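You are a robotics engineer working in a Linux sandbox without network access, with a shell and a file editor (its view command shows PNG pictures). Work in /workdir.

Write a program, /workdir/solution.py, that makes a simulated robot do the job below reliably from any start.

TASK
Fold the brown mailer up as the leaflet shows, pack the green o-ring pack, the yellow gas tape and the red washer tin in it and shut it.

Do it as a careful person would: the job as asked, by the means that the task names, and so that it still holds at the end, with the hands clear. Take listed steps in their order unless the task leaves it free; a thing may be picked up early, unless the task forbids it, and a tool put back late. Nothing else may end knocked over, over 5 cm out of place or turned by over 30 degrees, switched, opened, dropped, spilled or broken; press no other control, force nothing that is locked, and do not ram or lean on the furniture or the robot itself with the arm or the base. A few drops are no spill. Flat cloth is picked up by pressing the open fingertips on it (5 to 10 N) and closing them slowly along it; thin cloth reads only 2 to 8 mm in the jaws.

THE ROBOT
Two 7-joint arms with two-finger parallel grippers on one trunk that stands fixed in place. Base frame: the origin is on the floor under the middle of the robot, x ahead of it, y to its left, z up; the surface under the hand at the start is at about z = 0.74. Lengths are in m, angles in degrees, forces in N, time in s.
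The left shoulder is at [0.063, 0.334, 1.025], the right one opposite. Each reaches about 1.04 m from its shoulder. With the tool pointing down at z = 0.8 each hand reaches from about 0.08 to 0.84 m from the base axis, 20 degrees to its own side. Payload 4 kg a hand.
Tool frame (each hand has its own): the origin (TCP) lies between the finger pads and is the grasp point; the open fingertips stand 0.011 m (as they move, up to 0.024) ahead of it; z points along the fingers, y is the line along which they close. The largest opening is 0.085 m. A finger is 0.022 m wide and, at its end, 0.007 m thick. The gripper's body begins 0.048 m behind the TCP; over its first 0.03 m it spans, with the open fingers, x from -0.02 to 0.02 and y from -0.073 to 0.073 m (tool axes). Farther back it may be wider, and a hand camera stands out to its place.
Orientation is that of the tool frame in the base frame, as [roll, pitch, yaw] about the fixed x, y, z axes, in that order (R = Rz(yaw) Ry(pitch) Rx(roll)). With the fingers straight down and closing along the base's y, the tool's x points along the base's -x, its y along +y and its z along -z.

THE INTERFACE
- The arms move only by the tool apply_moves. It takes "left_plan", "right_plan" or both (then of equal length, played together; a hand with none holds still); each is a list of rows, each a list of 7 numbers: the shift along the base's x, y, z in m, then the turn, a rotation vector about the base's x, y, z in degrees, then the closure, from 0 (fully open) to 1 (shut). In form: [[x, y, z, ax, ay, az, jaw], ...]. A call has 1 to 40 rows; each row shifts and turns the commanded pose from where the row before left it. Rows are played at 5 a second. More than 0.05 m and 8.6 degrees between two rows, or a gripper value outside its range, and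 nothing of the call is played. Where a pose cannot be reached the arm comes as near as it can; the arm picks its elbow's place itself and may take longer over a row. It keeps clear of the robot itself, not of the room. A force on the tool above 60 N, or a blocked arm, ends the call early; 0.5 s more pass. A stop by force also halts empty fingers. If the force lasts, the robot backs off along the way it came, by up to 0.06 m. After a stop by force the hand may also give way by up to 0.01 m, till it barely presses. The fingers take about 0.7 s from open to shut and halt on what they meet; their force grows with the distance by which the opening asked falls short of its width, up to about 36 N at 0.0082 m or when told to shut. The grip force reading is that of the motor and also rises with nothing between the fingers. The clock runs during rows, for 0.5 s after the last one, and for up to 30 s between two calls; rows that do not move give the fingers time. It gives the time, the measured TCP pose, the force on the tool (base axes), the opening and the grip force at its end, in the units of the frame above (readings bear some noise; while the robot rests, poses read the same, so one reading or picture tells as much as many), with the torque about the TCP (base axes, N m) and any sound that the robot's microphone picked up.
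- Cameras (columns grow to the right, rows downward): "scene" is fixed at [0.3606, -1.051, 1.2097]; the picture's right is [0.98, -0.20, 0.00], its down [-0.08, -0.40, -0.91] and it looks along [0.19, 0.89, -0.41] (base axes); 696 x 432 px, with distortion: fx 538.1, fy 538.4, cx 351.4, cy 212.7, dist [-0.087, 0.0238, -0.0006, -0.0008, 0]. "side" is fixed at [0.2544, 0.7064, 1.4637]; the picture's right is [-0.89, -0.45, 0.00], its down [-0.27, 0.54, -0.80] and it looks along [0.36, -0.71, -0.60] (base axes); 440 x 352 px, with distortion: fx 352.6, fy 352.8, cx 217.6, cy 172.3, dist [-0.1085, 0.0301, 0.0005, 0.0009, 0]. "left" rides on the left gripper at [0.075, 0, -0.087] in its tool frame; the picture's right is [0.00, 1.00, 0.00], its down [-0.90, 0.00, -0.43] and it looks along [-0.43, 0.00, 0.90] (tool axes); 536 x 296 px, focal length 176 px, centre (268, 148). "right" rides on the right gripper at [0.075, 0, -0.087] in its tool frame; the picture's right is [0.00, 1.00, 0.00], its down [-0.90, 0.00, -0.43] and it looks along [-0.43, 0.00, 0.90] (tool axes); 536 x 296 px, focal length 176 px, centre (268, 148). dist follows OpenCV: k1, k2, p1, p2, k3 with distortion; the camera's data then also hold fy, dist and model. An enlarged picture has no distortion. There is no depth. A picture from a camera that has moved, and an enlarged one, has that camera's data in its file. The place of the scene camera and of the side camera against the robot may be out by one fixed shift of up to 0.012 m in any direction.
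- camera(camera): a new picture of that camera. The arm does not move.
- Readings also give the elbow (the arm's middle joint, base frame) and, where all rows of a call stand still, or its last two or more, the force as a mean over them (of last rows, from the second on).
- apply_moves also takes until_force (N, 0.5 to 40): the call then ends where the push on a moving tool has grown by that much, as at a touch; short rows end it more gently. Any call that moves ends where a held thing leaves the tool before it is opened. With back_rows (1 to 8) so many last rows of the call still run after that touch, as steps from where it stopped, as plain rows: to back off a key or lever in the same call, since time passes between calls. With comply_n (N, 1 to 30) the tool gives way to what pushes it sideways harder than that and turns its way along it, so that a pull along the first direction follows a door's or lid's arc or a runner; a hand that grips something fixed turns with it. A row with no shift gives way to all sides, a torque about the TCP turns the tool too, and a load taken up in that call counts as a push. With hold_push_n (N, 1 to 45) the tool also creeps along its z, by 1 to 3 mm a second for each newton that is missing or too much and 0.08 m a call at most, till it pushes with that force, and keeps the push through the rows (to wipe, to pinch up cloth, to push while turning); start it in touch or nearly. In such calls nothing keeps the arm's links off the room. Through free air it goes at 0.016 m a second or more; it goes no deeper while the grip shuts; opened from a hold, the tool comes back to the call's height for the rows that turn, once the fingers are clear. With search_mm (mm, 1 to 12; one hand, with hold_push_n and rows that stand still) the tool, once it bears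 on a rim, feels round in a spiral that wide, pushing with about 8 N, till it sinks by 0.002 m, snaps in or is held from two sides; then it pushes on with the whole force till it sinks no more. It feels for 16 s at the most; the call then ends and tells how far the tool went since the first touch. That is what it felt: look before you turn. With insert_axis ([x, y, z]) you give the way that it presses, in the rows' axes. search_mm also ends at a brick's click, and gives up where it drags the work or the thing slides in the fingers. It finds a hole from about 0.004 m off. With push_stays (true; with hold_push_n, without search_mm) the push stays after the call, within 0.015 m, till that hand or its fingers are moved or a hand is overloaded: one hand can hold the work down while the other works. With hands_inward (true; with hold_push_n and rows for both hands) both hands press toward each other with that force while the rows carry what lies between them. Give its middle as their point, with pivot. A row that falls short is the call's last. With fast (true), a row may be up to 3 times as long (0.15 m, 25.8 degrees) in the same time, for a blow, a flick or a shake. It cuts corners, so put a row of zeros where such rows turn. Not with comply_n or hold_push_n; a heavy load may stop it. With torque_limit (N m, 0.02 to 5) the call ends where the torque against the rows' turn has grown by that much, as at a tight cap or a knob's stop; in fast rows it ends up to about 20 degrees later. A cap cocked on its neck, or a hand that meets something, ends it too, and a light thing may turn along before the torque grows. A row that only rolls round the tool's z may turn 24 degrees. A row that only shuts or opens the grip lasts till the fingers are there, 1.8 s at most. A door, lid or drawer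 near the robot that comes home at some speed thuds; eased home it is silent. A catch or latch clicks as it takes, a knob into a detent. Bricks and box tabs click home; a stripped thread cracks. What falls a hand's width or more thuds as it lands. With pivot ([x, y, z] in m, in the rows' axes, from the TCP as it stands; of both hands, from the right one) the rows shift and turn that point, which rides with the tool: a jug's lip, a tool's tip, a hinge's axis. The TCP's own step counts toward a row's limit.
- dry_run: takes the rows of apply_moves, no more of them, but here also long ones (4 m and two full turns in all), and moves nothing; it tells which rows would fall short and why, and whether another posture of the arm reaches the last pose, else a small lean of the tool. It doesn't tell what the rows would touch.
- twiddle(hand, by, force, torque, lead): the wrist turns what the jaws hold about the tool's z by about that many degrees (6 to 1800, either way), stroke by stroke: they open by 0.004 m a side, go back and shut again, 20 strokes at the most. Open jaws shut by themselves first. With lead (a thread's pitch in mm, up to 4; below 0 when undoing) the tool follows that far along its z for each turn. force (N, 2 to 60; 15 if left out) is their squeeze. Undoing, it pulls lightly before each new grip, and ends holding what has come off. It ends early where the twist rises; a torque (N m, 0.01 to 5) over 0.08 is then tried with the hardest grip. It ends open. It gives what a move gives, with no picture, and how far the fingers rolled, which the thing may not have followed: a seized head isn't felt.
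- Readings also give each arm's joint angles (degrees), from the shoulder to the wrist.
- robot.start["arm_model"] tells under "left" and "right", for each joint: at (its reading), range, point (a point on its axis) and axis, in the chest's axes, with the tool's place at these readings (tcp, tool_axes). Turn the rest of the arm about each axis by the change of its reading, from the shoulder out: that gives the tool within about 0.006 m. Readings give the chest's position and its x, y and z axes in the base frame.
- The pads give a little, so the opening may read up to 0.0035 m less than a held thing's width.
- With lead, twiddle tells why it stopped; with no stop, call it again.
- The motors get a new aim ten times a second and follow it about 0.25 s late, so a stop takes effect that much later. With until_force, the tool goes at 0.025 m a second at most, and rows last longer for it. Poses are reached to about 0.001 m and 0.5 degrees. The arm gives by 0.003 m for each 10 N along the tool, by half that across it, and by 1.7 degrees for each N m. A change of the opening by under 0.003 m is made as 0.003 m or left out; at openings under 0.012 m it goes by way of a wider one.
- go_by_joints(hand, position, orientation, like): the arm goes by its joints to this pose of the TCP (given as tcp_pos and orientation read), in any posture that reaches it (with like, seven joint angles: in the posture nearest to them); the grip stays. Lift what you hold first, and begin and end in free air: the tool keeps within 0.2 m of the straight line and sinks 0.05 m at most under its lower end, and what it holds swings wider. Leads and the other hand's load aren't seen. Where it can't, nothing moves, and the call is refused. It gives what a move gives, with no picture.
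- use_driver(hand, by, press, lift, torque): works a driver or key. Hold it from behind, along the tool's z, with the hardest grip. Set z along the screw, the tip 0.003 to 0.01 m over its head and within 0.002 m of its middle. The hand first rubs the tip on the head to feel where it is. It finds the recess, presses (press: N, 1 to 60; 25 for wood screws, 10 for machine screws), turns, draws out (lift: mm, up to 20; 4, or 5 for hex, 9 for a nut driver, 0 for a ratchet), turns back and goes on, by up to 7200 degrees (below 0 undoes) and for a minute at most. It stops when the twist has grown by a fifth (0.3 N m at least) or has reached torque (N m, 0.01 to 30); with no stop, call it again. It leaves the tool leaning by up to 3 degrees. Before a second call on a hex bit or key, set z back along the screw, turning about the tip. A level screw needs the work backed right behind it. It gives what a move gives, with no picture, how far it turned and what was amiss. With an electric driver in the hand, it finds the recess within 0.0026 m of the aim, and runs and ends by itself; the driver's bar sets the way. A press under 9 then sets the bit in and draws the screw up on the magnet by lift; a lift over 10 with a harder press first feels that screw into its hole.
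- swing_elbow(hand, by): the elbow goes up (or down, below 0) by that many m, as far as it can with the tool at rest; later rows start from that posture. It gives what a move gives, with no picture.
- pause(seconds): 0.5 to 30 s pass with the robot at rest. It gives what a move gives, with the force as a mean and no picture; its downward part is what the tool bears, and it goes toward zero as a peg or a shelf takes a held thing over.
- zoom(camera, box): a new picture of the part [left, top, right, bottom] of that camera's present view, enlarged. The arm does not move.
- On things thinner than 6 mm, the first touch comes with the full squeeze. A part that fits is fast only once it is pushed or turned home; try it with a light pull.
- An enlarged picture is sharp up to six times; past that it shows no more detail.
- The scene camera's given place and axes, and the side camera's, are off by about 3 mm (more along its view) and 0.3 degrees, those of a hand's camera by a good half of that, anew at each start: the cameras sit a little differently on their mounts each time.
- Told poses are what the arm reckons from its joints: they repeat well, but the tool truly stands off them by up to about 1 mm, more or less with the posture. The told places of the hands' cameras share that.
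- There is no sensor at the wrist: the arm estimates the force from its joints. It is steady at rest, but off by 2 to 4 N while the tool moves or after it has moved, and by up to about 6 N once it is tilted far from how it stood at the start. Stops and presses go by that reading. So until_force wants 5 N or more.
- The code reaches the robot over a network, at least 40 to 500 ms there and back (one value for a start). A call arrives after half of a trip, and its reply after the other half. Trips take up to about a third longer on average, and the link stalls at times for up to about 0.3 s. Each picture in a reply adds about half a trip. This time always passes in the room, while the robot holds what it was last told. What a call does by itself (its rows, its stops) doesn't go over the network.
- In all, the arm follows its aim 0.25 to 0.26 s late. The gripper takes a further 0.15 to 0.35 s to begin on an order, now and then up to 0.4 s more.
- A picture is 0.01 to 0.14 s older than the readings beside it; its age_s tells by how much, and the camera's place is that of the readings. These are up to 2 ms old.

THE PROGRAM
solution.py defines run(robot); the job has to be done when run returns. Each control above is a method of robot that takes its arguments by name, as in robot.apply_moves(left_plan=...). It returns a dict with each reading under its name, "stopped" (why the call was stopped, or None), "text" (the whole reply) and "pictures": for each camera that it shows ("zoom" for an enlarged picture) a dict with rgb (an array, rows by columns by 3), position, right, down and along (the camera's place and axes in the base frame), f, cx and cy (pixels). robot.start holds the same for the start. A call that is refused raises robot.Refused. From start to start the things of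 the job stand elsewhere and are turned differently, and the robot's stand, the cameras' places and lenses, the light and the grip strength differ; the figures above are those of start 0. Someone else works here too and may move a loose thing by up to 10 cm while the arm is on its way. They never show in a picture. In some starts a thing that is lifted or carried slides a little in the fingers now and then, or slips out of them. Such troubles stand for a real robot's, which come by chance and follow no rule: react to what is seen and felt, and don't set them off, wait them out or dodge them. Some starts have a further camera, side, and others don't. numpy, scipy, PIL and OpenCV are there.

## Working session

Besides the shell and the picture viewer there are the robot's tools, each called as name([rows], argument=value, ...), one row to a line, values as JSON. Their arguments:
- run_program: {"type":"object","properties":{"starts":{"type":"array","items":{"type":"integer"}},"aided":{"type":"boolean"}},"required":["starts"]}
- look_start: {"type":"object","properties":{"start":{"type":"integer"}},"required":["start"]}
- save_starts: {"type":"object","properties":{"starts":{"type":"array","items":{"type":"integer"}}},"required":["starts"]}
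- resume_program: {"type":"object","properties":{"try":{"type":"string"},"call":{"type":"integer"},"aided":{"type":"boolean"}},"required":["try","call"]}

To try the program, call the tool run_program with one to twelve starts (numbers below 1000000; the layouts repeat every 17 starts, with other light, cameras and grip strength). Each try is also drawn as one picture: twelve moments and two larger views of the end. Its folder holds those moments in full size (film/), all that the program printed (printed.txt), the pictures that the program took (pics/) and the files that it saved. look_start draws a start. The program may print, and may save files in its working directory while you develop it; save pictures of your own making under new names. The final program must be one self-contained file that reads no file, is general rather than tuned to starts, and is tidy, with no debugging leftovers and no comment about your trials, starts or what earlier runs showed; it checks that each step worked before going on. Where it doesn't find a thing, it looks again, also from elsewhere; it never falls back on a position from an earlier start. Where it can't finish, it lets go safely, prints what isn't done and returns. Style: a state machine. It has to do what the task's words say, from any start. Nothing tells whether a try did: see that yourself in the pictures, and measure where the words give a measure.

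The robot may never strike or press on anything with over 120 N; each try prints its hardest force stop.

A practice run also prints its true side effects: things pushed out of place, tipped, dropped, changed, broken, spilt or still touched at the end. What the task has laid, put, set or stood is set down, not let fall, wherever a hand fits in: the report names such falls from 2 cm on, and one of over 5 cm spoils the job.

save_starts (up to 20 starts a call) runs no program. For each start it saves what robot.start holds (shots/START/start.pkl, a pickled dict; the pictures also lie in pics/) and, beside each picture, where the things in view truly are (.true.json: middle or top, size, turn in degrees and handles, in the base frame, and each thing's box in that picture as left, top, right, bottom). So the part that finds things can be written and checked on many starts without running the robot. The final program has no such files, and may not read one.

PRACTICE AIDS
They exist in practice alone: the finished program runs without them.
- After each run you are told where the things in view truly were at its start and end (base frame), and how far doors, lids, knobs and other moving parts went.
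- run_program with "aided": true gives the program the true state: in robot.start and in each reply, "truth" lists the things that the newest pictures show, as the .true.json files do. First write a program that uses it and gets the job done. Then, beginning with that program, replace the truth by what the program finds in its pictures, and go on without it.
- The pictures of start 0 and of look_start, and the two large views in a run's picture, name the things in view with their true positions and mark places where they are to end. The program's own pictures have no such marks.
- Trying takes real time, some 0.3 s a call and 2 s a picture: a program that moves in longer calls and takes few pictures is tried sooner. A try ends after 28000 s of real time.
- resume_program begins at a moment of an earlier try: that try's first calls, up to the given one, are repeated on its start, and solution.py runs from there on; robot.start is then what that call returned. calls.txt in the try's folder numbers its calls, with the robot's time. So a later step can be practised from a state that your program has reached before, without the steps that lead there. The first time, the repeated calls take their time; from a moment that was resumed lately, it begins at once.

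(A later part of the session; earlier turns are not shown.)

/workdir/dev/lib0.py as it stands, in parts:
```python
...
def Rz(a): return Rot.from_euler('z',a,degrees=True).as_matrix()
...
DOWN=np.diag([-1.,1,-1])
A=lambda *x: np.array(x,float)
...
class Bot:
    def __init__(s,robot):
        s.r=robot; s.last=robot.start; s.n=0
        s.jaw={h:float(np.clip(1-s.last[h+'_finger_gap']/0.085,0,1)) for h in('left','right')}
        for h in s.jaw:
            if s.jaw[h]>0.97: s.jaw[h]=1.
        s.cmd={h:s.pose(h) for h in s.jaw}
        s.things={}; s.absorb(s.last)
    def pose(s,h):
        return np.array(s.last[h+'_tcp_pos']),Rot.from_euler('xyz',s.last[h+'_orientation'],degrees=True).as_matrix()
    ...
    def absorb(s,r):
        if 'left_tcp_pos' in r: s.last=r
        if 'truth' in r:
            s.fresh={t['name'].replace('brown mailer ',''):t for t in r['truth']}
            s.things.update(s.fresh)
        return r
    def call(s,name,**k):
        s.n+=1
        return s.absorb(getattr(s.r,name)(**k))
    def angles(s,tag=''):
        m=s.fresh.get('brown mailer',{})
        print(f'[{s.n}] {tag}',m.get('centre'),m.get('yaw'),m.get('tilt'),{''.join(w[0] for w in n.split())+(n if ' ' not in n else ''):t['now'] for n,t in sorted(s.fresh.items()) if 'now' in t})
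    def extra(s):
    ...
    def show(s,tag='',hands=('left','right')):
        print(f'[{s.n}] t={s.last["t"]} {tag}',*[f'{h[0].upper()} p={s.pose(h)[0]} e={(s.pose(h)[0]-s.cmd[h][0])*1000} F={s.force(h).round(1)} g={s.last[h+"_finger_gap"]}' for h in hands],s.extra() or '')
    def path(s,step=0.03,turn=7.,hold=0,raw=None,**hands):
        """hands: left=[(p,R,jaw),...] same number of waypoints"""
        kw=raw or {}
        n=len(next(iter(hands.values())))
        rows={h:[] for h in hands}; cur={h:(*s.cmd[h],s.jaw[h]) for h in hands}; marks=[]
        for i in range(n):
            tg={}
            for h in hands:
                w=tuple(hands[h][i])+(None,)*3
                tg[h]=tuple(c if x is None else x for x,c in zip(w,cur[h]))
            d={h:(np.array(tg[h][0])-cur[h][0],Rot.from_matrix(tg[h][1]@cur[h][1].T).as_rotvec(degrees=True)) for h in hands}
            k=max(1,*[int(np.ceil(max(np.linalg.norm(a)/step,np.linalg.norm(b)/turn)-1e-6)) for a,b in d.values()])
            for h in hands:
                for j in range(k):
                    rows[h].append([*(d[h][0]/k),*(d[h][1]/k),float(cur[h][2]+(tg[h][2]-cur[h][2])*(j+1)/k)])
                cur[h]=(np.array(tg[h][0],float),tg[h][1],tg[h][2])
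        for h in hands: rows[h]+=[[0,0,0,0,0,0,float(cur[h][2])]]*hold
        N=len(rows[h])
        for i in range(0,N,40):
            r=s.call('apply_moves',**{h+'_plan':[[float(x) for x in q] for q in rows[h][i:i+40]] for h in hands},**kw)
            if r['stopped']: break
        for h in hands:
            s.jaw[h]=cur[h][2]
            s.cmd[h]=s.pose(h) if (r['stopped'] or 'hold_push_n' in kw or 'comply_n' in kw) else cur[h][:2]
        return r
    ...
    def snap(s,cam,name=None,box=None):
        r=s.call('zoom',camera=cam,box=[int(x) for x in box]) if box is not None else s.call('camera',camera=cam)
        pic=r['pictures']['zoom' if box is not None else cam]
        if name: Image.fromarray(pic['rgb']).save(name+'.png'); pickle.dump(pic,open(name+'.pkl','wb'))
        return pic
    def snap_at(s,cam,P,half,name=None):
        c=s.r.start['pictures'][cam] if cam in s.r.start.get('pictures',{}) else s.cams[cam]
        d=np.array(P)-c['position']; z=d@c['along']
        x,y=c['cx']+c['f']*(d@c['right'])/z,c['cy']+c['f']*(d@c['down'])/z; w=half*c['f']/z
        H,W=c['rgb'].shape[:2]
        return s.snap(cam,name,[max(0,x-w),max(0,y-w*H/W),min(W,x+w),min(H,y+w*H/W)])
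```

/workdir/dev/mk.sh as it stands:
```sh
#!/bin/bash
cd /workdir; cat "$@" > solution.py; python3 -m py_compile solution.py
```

```bash
cd /workdir; grep "^\[" runs/003_start1/printed.txt | cut -c1-330; cat > dev/ortho.py <<'E'
import numpy as np, cv2, pickle
def proj(p,P):
    d=P-p['position']; z=d@p['along']; x=d@p['right']/z; y=d@p['down']/z
    if 'dist' in p:
        k1,k2,p1,p2,k3=p['dist']; r2=x*x+y*y; s=1+k1*r2+k2*r2*r2+k3*r2**3
        x,y=x*s+2*p1*x*y+p2*(r2+2*x*x),y*s+p1*(r2+2*y*y)+2*p2*x*y
    return p['cx']+p['f']*x,p['cy']+p.get('fy',p['f'])*y,z
def ortho(p,c,yaw,ur,vr,res,z):
    u=np.arange(ur[0],ur[1],res); v=np.arange(vr[1],vr[0],-res); U,V=np.meshgrid(u,v)
    a=np.radians(yaw); P=np.stack([c[0]+U*np.cos(a)-V*np.sin(a),c[1]+U*np.sin(a)+V*np.cos(a),np.full_like(U,z)],-1)
    x,y,_=proj(p,P); H,W=p['rgb'].shape[:2]
    im=cv2.remap(p['rgb'],(x-0.5).astype('f4'),(y-0.5).astype('f4'),cv2.INTER_CUBIC)
    w=np.minimum(np.minimum(x,W-x),np.minimum(y,H-y)); w=np.where(im.max(2)<45,np.minimum(w,1),w)
    return im,w
E
cat > /tmp/a.py <<'E'
import sys; sys.path.insert(0,'dev')
from ortho import *
best=None
for k in range(6):
    p=pickle.load(open(f'runs/003_start1/z{k}.pkl','rb'))
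    im,w=ortho(p,(0.564,-0.061),-88.8,(-0.26,0.26),(-0.15,0.33),0.0004,0.7425)
    if best is None: best,bw=im,w
    else: m=w>bw; best[m]=im[m]; bw=np.maximum(w,bw)
for u in np.arange(-0.25,0.26,0.05):
    x=int(round((u+0.26)/0.0004)); cv2.line(best,(x,0),(x,12),(0,0,255)); cv2.putText(best,f'{u*1000:.0f}',(x,24),0,0.4,(0,0,255))
for v in np.arange(-0.1,0.33,0.05):
    y=int(round((0.33-v)/0.0004)); cv2.line(best,(0,y),(12,y),(0,0,255)); cv2.putText(best,f'{v*1000:.0f}',(14,y),0,0.4,(0,0,255))
cv2.imwrite('/tmp/o.png',best[...,::-1])
from PIL import Image
ims=[Image.open(f'runs/003_start1/g{i}.png') for i in [0,2,3,4]]
W=Image.new('RGB',(696*2,434*2))
for j,im in enumerate(ims): W.paste(im,((j%2)*696,(j//2)*434))
W.save('/tmp/m0.png')
E
python3 /tmp/a.py
```

```text
[2] t=5.6  L p=[0.4506 0.3489 1.0795] e=[ 0.6 -1.1 -0.5] F=[ 1.  -0.7  0.9] g=0.0853 R p=[ 0.5521 -0.078   1.0058] e=[ -7.9 -18.    5.8] F=[-2.1 -1.   1. ] g=0.0853 ['right hand out of reach, approached as far as the arm can: row 8 (row 8: joint 6 at its end (1 is at the shoulder); short by 0.021 m and 2.0 degrees)']
[3]  [0.564, -0.061, 0.741] -89.0 0 {'bw': -0.0, 'fw': 0.0, 'lbe': 0.0, 'lfe': -0.0, 'low': -0.0, 'lwt': 0.0, 'rbe': 0.0, 'rfe': -0.0, 'riw': 0.0, 'row': -0.0, 'rwt': 0.0}
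[4] t=7.5  L p=[0.4507 0.3489 1.0794] e=[ 0.7 -1.1 -0.6] F=[ 0.8 -0.9  0.8] g=0.0853 R p=[ 0.4716 -0.1891  0.9264] e=[ -8.4 -19.1   6.4] F=[-1.7  0.5  0.2] g=0.0853 
[5]  [0.564, -0.061, 0.741] -89.0 0 {'bw': -0.0, 'fw': 0.0, 'lfe': -0.0, 'low': -0.0, 'llid': -0.0, 'rbe': 0.0, 'rfe': -0.0, 'riw': 0.0, 'rlw': 0.0, 'row': -0.0, 'rwt': 0.0}
[6] t=9.5  L p=[0.4506 0.3488 1.0796] e=[ 0.6 -1.2 -0.4] F=[ 0.7 -0.9  0.8] g=0.0853 R p=[0.4721 0.0412 0.9255] e=[ -7.9 -18.8   5.5] F=[-0.9  0.5  1.1] g=0.0853 
[7]  [0.564, -0.061, 0.741] -89.0 0 {'bw': -0.0, 'fw': 0.0, 'lbe': 0.0, 'lfe': -0.0, 'liw': 0.0, 'llw': 0.0, 'low': -0.0, 'lwt': 0.0, 'rfe': -0.0, 'row': -0.0, 'rwt': 0.0}
[8] t=11.8  L p=[0.4504 0.3492 1.0797] e=[ 0.4 -0.8 -0.3] F=[ 0.7 -1.1  1.2] g=0.0853 R p=[ 0.6119 -0.1892  0.9257] e=[ -8.1 -19.2   5.7] F=[-2.4 -0.6  0.9] g=0.0853 
[9]  [0.564, -0.061, 0.741] -89.0 0 {'bw': -0.0, 'fw': 0.0, 'lbe': 0.0, 'llid': -0.0, 'rbe': 0.0, 'rfe': -0.0, 'riw': 0.0, 'rlw': 0.0, 'row': -0.0, 'rwt': 0.0, 'tf': -0.0}
[10] t=13.5  L p=[0.4503 0.3494 1.0797] e=[ 0.3 -0.6 -0.3] F=[ 0.9 -0.8  1.3] g=0.0853 R p=[ 0.6099 -0.113   0.9255] e=[ -10.1 -173.     5.5] F=[-0.9 -0.8  0.3] g=0.0853 ['right hand out of reach, approached as far as the arm can: row 3 (row 3: joint 6 at its end (1 is at the shoulder); short by 0.039 m and 0.0 degrees)']
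[11]  [0.564, -0.061, 0.741] -89.0 0 {'bw': -0.0, 'fw': 0.0, 'lbe': 0.0, 'low': -0.0, 'llid': -0.0, 'rbe': 0.0, 'rfe': -0.0, 'riw': 0.0, 'rlw': 0.0, 'row': -0.0, 'rwt': 0.0}
[12] t=14.6  L p=[0.4503 0.3492 1.0797] e=[ 0.3 -0.8 -0.3] F=[ 0.8 -0.9  1.3] g=0.0853 R p=[ 0.6139 -0.1208  0.9241] e=[-146.1   -0.8    4.1] F=[-1.2  0.3  0.5] g=0.0853 ['right hand out of reach, approached as far as the arm can: row 1 (row 1: joint 6 at its end (1 is at the shoulder); short by 0.029 m and 0.0 degrees)']
[13]  [0.564, -0.061, 0.741] -89.0 0 {'bw': -0.0, 'fw': 0.0, 'lbe': 0.0, 'low': -0.0, 'llid': -0.0, 'rbe': 0.0, 'rfe': -0.0, 'riw': 0.0, 'rlw': 0.0, 'row': -0.0, 'rwt': 0.0}
[14] t=15.6  L p=[0.4503 0.3491 1.0797] e=[ 0.3 -0.9 -0.3] F=[ 0.9 -0.7  1.2] g=0.0853 R p=[ 0.6132 -0.1097  0.9239] e=[-146.8 -129.7    3.9] F=[-0.9 -0.5 -0.4] g=0.0853 ['right hand out of reach, approached as far as the arm can: row 1 (row 1: joint 6 at its end (1 is at the shoulder); short by 0.024 m and 0.0 degrees)']
[15]  [0.564, -0.061, 0.741] -89.0 0 {'bw': -0.0, 'fw': 0.0, 'lbe': 0.0, 'low': -0.0, 'llid': -0.0, 'rbe': 0.0, 'rfe': -0.0, 'riw': 0.0, 'rlw': 0.0, 'row': -0.0, 'rwt': 0.0}
```

View /tmp/o.png

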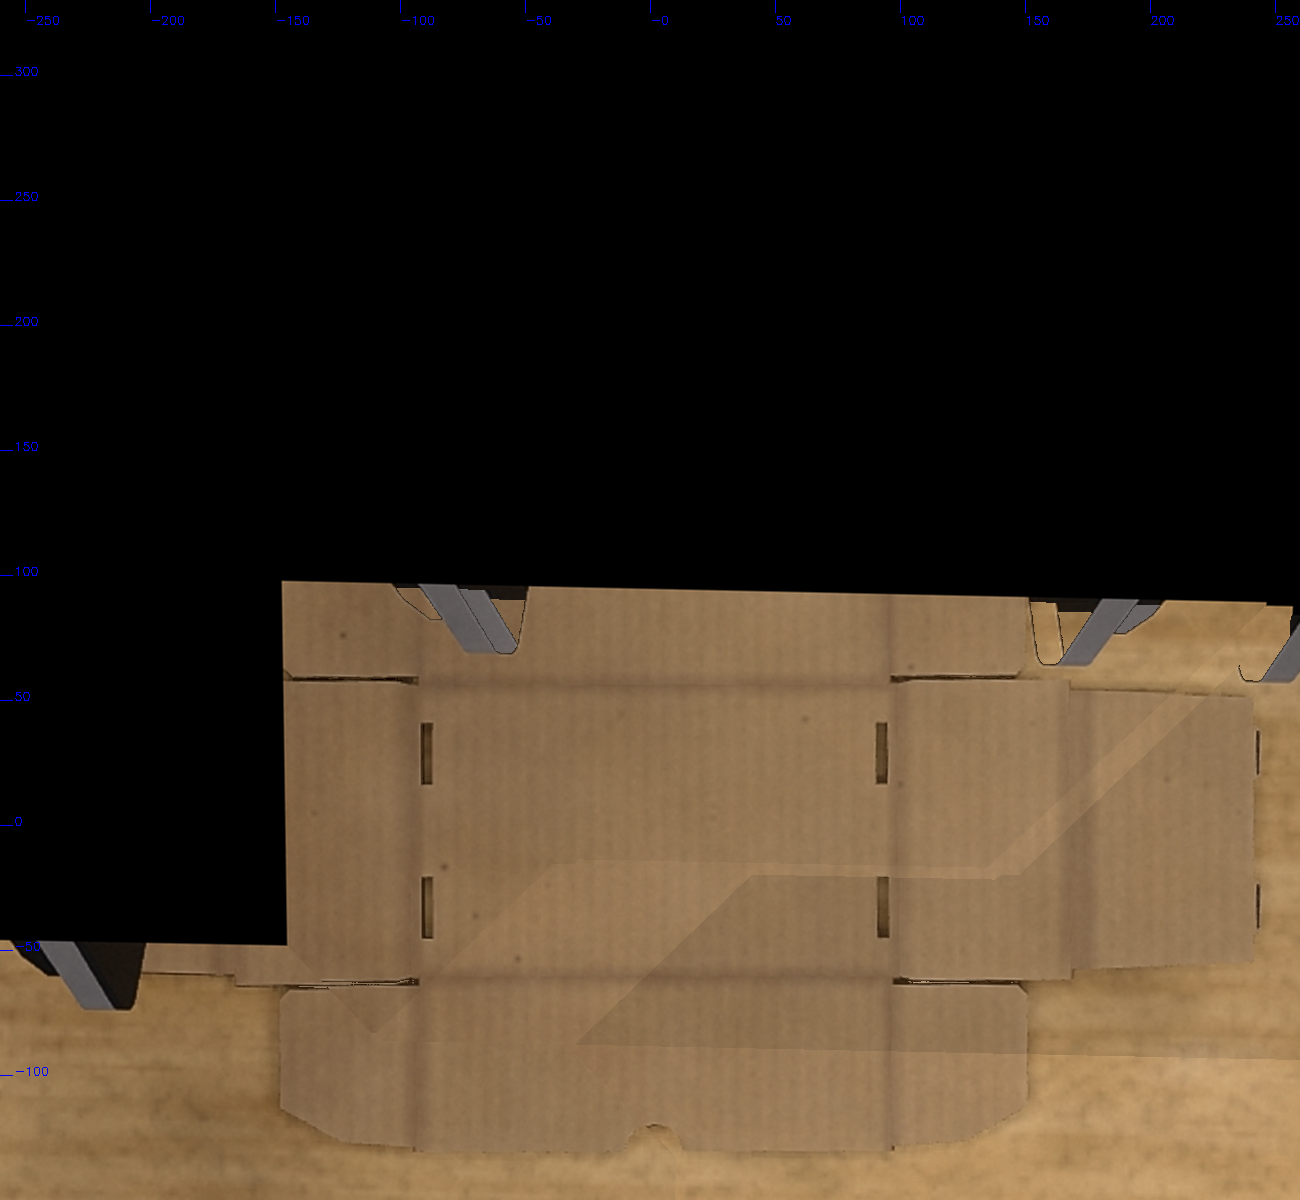

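View /tmp/m0.png

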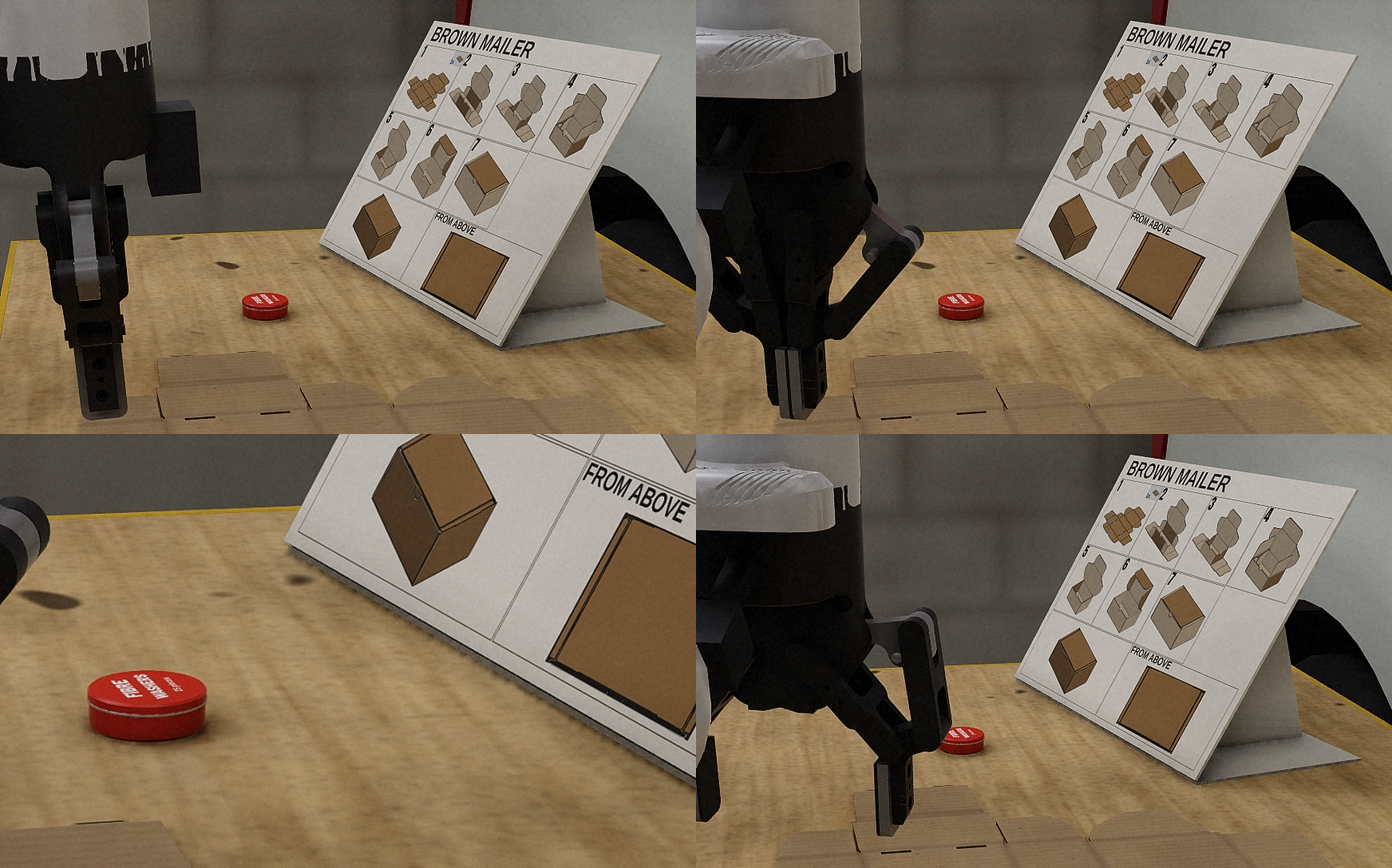

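```bash
cd /workdir; python3 - <<'E'
s=open('dev/lib0.py').read()
s=s.replace("""            if r['stopped']: break
""","""            short='out of reach' in r['text']
            if r['stopped'] or short: break
""").replace("(r['stopped'] or 'hold_push_n'","(r['stopped'] or short or 'hold_push_n'")
s=s.replace("""        return r
    def go(""","""        if short or r['stopped']: s.show('STOP '+str(r['stopped']))
        return r
    def go(""")
s=s.replace("""''.join(w[0] for w in n.split())+(n if ' ' not in n else '')""","""(''.join(w[0] for w in n.split()) if ' ' in n else n)""")
s=s.replace("""def snap_at(s,cam,P,half,name=None):
        c=s.r.start['pictures'][cam] if cam in s.r.start.get('pictures',{}) else s.cams[cam]
""","""def snap_at(s,cam,P,half,name=None):
        if cam in('left','right'):
            p,R=s.pose(cam); c=dict(position=p+R@A(.075,0,-.087),right=R@A(0,1,0),down=R@A(-.902,0,-.431),along=R@A(-.431,0,.902),f=175.8,cx=268,cy=148,rgb=np.zeros((296,536)))
        else:
            if cam not in s.cams: s.cams[cam]=s.snap(cam)
            c=s.cams[cam]
""").replace("s.things={};","s.cams=dict(robot.start.get('pictures',{})); s.things={};")
open('dev/lib0.py','w').write(s)
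E
cat > dev/e1.py <<'E'
def run(robot):
    b=Bot(robot)
    b.go('left',A(0.45,0.35,1.08))
    k=0
    for x,y in [(0.50,-0.2),(0.50,-0.06),(0.50,0.08),(0.64,0.04),(0.64,-0.16),(0.78,-0.14),(0.78,0.0),(0.84,-0.06)]:
        b.go('right',A(x,y,0.90),DOWN); b.show()
        b.snap('right',f'z{k}',[168,30,368,160]); k+=1
    P=A(0.5,-0.2,0.85)
    b.go('right',P,DOWN,1.)
    b.snap_at('scene',P+A(0,0,.07),0.2,'g0')
    b.go('right',None,Rz(90)@DOWN,1.)
    b.snap_at('scene',P+A(0,0,.07),0.2,'g1')
    b.snap_at('scene',P+A(0,0,.02),0.08,'g2')
    b.go('right',None,None,0.)
    b.snap_at('scene',P+A(0,0,.07),0.2,'g3')
    b.go('right',None,None,0.5)
    b.snap_at('scene',P+A(0,0,.07),0.2,'g4')
    b.go('right',None,Rz(180)@DOWN,1.)
    b.snap_at('scene',P+A(0,0,.07),0.2,'g5')
    b.go('right',A(0.42,-0.3,0.78),None,1.)
    for j in (1.,0.9,0.75,0.5,0.25,0.):
        b.go('right',A(0.44,-0.33,0.772),None,j,hold=3); b.show(str(j),['right'])
        b.go('right',A(0.44,-0.33,0.73),None,until_force=6); b.show(str(j),['right'])
        b.call('pause',seconds=0.5); b.show(str(j),['right'])
        b.go('right',A(0.44,-0.33,0.772))
E
dev/mk.sh dev/lib0.py dev/e1.py
```

```text
(no output)
```

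run_program(starts=[1])

```text
start 1: the program ran to its end; ended at 55 s after 53 calls; force stops 0; side effects: none; picture: runs/004_start1/film.png
truly, at the start (base frame, m): brown mailer middle [0.564, -0.061, 0.741], turned -89.0 degrees; green o-ring pack middle [0.703, -0.289, 0.748], turned 65.0 degrees; brown mailer inside top [0.568, -0.061, 0.743], turned -89.0 degrees; yellow gas tape middle [0.573, -0.407, 0.748], turned -91.0 degrees; red washer tin middle [0.624, 0.303, 0.748], turned 99.0 degrees; brown mailer left front ear middle [0.469, 0.058, 0.741], turned to -0.0 degrees (shut 90.0, open 0.0); brown mailer left outer wall middle [0.561, 0.072, 0.741], turned to -0.0 degrees (shut 90.0, open 0.0); brown mailer left wall top middle [0.56, 0.11, 0.741], turned to 0.0 degrees (shut 90.0, open 0.0); brown mailer left inner wall middle [0.559, 0.147, 0.741], turned to 0.0 degrees (shut 90.0, open 0.0); brown mailer front wall middle [0.47, -0.063, 0.741], turned to 0.0 degrees (shut 90.0, open 0.0); brown mailer right inner wall middle [0.568, -0.269, 0.741], turned to 0.0 degrees (shut 90.0, open 0.0); brown mailer right front ear middle [0.474, -0.184, 0.741], turned to -0.0 degrees (shut 90.0, open 0.0); brown mailer right wall top middle [0.568, -0.232, 0.741], turned to 0.0 degrees (shut 90.0, open 0.0); brown mailer right outer wall middle [0.567, -0.194, 0.741], turned to -0.0 degrees (shut 90.0, open 0.0); brown mailer left back ear middle [0.653, 0.062, 0.741], turned to 0.0 degrees (shut 90.0, open 0.0); brown mailer back wall middle [0.657, -0.059, 0.741], turned to -0.0 degrees (shut 90.0, open 0.0)
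truly, at the end (base frame, m): brown mailer middle [0.564, -0.061, 0.741], turned -89.0 degrees; green o-ring pack middle [0.703, -0.289, 0.748], turned 65.0 degrees; brown mailer inside top [0.568, -0.061, 0.743], turned -89.0 degrees; yellow gas tape middle [0.573, -0.407, 0.748], turned -91.0 degrees; red washer tin middle [0.624, 0.303, 0.748], turned 99.0 degrees; brown mailer right front ear middle [0.474, -0.184, 0.741], turned to -0.0 degrees (shut 90.0, open 0.0); brown mailer right inner wall middle [0.568, -0.269, 0.741], turned to 0.0 degrees (shut 90.0, open 0.0); brown mailer right wall top middle [0.568, -0.232, 0.741], turned to 0.0 degrees (shut 90.0, open 0.0); brown mailer right outer wall middle [0.567, -0.194, 0.741], turned to -0.0 degrees (shut 90.0, open 0.0); brown mailer front wall middle [0.47, -0.063, 0.741], turned to 0.0 degrees (shut 90.0, open 0.0); brown mailer right back ear middle [0.659, -0.18, 0.741], turned to 0.0 degrees (shut 90.0, open 0.0); brown mailer back wall middle [0.657, -0.059, 0.741], turned to -0.0 degrees (shut 90.0, open 0.0); brown mailer right lid wing middle [0.752, -0.169, 0.741], turned to 0.0 degrees (shut 90.0, open 0.0); brown mailer left front ear middle [0.469, 0.058, 0.741], turned to -0.0 degrees (shut 90.0, open 0.0); brown mailer left inner wall middle [0.559, 0.147, 0.741], turned to 0.0 degrees (shut 90.0, open 0.0); brown mailer left outer wall middle [0.561, 0.072, 0.741], turned to -0.0 degrees (shut 90.0, open 0.0)
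truly, parts that move: brown mailer left front ear turns from 90 (shut) to 0 (open) degrees: -0 at the start, -0 to -0 on the way, -0 at the end; brown mailer left outer wall turns from 90 (shut) to 0 (open) degrees: -0 at the start, -0 to -0 on the way, -0 at the end; brown mailer left wall top turns from 90 (shut) to 0 (open) degrees: 0 at the start, 0 to 0 on the way, 0 at the end; brown mailer left inner wall turns from 90 (shut) to 0 (open) degrees: 0 at the start, 0 to 0 on the way, 0 at the end; brown mailer front wall turns from 90 (shut) to 0 (open) degrees: 0 at the start, 0 to 0 on the way, 0 at the end; brown mailer right inner wall turns from 90 (shut) to 0 (open) degrees: 0 at the start, 0 to 0 on the way, 0 at the end; brown mailer right front ear turns from 90 (shut) to 0 (open) degrees: -0 at the start, -0 to -0 on the way, -0 at the end; brown mailer right wall top turns from 90 (shut) to 0 (open) degrees: 0 at the start, 0 to 0 on the way, 0 at the end
.3496 1.0796] e=[ 0.3 -0.4 -0.4] F=[ 1.5 -0.4  0.4] g=0.0853 R p=[ 0.4269 -0.3164  0.7711] e=[0. 0. 0.] F=[-2.3 -0.4  0.7] g=0.064 ['right hand out of reach, approached as far as the arm can: row 1 (row 1: joint 6, 7 at its end (1 is at the shoulder); short by 0.022 m and 0.0 degrees)']
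[47] t=48.7 0.25 R p=[ 0.4269 -0.3164  0.7711] e=[0. 0. 0.] F=[-2.3 -0.4  0.7] g=0.064 ['right hand out of reach, approached as far as the arm can: row 1 (row 1: joint 6, 7 at its end (1 is at the shoulder); short by 0.022 m and 0.0 degrees)']
[48] t=49.8 0.25 R p=[ 0.4269 -0.3165  0.7712] e=[ 0.  -0.1  0.1] F=[-2.2 -0.3  0.8] g=0.064 
[49] t=50.6 STOP None L p=[0.4503 0.3496 1.0796] e=[ 0.3 -0.4 -0.4] F=[ 1.5 -0.3  0.5] g=0.0853 R p=[ 0.4269 -0.3164  0.7712] e=[0. 0. 0.] F=[-2.2 -0.4  0.7] g=0.064 ['right hand out of reach, approached as far as the arm can: row 1 (row 1: joint 6, 7 at its end (1 is at the shoulder); short by 0.019 m and 0.0 degrees)']
[50] t=51.9 STOP None L p=[0.4503 0.3496 1.0796] e=[ 0.3 -0.4 -0.4] F=[ 1.5 -0.5  0.5] g=0.0853 R p=[ 0.4269 -0.3165  0.7712] e=[0. 0. 0.] F=[-2.3 -0.4  0.7] g=0.0848 ['right hand out of reach, approached as far as the arm can: row 1 (row 1: joint 6, 7 at its end (1 is at the shoulder); short by 0.019 m and 0.0 degrees)']
[50] t=51.9 0.0 R p=[ 0.4269 -0.3165  0.7712] e=[0. 0. 0.] F=[-2.3 -0.4  0.7] g=0.0848 ['right hand out of reach, approached as far as the arm can: row 1 (row 1: joint 6, 7 at its end (1 is at the shoulder); short by 0.019 m and 0.0 degrees)']
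[51] t=52.8 STOP None L p=[0.4503 0.3496 1.0796] e=[ 0.3 -0.4 -0.4] F=[ 1.5 -0.4  0.4] g=0.0853 R p=[ 0.4266 -0.3174  0.7699] e=[0. 0. 0.] F=[-2.4 -1.1  0.5] g=0.0848 ['right hand out of reach, approached as far as the arm can: row 1 (row 1: joint 6, 7 at its end (1 is at the shoulder); short by 0.022 m and 0.0 degrees)']
[51] t=52.8 0.0 R p=[ 0.4266 -0.3174  0.7699] e=[0. 0. 0.] F=[-2.4 -1.1  0.5] g=0.0848 ['right hand out of reach, approached as far as the arm can: row 1 (row 1: joint 6, 7 at its end (1 is at the shoulder); short by 0.022 m and 0.0 degrees)']
[52] t=53.9 0.0 R p=[ 0.4266 -0.3174  0.77  ] e=[0.  0.  0.1] F=[-2.5 -0.9  0.4] g=0.0848 
[53] t=54.7 STOP None L p=[0.4503 0.3496 1.0796] e=[ 0.3 -0.4 -0.4] F=[ 1.4 -0.4  0.4] g=0.0853 R p=[ 0.4266 -0.3174  0.77  ] e=[0. 0. 0.] F=[-2.3 -0.8  0.2] g=0.0848 ['right hand out of reach, approached as far as the arm can: row 1 (row 1: joint 6, 7 at its end (1 is at the shoulder); short by 0.019 m and 0.0 degrees)']
```

```bash
cd /workdir; grep "^\[" runs/004_start1/printed.txt | cut -c1-12,100-330 | head -14; cat > /tmp/a.py <<'E'
import sys; sys.path.insert(0,'dev')
from ortho import *
best=None
for k in range(8):
    p=pickle.load(open(f'runs/004_start1/z{k}.pkl','rb'))
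    im,w=ortho(p,(0.564,-0.061),-88.8,(-0.26,0.26),(-0.15,0.33),0.0004,0.7425)
    if best is None: best,bw=im,w
    else: m=w>bw; best[m]=im[m]; bw=np.maximum(w,bw)
for u in np.arange(-0.25,0.26,0.05):
    x=int(round((u+0.26)/0.0004)); cv2.line(best,(x,0),(x,12),(0,0,255)); cv2.putText(best,f'{u*1000:.0f}',(x,24),0,0.4,(0,0,255))
for v in np.arange(-0.1,0.33,0.05):
    y=int(round((0.33-v)/0.0004)); cv2.line(best,(0,y),(12,y),(0,0,255)); cv2.putText(best,f'{v*1000:.0f}',(14,y),0,0.4,(0,0,255))
cv2.imwrite('/tmp/o.png',best[...,::-1])
from PIL import Image
ims=[Image.open(f'runs/004_start1/g{i}.png') for i in range(6)]
W=Image.new('RGB',(696*2,434*3))
for j,im in enumerate(ims): W.paste(im,((j%2)*696,(j//2)*434))
W.save('/tmp/m0.png')
E
python3 /tmp/a.py
```

```text
[2] t=4.3  L0.1997  0.8995] e=[-0.3  0.3 -0.5] F=[-1.7 -0.4 -0.4] g=0.0853 
[4] t=6.0  L0.0599  0.8991] e=[-0.2  0.1 -0.9] F=[-1.6 -0.8  1. ] g=0.0853 
[6] t=7.6  L0797 0.8994] e=[-0.3 -0.3 -0.6] F=[-2.3 -1.3 -1.1] g=0.0853 
[8] t=9.5  L0397 0.8994] e=[ 0.  -0.3 -0.6] F=[-0.5  1.1  0.7] g=0.0853 
[10] t=11.4  -0.1601  0.9009] e=[ 0.1 -0.1  0.9] F=[-0.3 -0.5 -0.7] g=0.0853 
[12] t=13.6 =[ 0.748  -0.1446  0.8996] e=[0. 0. 0.] F=[-0.9 -1.5 -0.5] g=0.0853 ['right hand out of reach, approached as far as the arm can: row 4 (row 4: joint 4 at its end (1 is at the shoulder); short by 0.032 m and 0.0 degrees)']
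[12] t=13.6  -0.1446  0.8996] e=[0. 0. 0.] F=[-0.9 -1.5 -0.5] g=0.0853 ['right hand out of reach, approached as far as the arm can: row 4 (row 4: joint 4 at its end (1 is at the shoulder); short by 0.032 m and 0.0 degrees)']
[14] t=14.7 =[ 0.7484 -0.1395  0.8994] e=[0. 0. 0.] F=[-1.8  0.2 -0.2] g=0.0853 ['right hand out of reach, approached as far as the arm can: row 1 (row 1: joint 4 at its end (1 is at the shoulder); short by 0.031 m and 0.0 degrees)']
[14] t=14.7  -0.1395  0.8994] e=[0. 0. 0.] F=[-1.8  0.2 -0.2] g=0.0853 ['right hand out of reach, approached as far as the arm can: row 1 (row 1: joint 4 at its end (1 is at the shoulder); short by 0.031 m and 0.0 degrees)']
[16] t=15.7 =[ 0.7487 -0.138   0.8983] e=[0. 0. 0.] F=[-1.  -0.8 -0.7] g=0.0853 ['right hand out of reach, approached as far as the arm can: row 1 (row 1: joint 4 at its end (1 is at the shoulder); short by 0.029 m and 0.0 degrees)']
[16] t=15.7  -0.138   0.8983] e=[0. 0. 0.] F=[-1.  -0.8 -0.7] g=0.0853 ['right hand out of reach, approached as far as the arm can: row 1 (row 1: joint 4 at its end (1 is at the shoulder); short by 0.029 m and 0.0 degrees)']
[20] t=22.4 =[ 0.4998 -0.1998  0.8504] e=[0. 0. 0.] F=[-0.9 -1.2 -0.5] g=0.0 ['right hand out of reach, approached as far as the arm can: row 11 (row 11: joint 6, 7 at its end (1 is at the shoulder); short by 0.001 m and 7.0 degrees)']
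[27] t=28.4 =[ 0.4999 -0.1997  0.8508] e=[0. 0. 0.] F=[-0.8 -1.3  0. ] g=0.0392 ['right hand out of reach, approached as far as the arm can: row 1 (row 1: joint 6, 7 at its end (1 is at the shoulder); short by 0.001 m and 7.0 degrees)']
[30] t=31.6 =[ 0.4268 -0.3121  0.7767] e=[0. 0. 0.] F=[-0.3 -2.   0.4] g=0.0 ['right hand out of reach, approached as far as the arm can: row 1 (row 1: joint 6, 7 at its end (1 is at the shoulder); short by 0.022 m and 0.0 degrees)']
```

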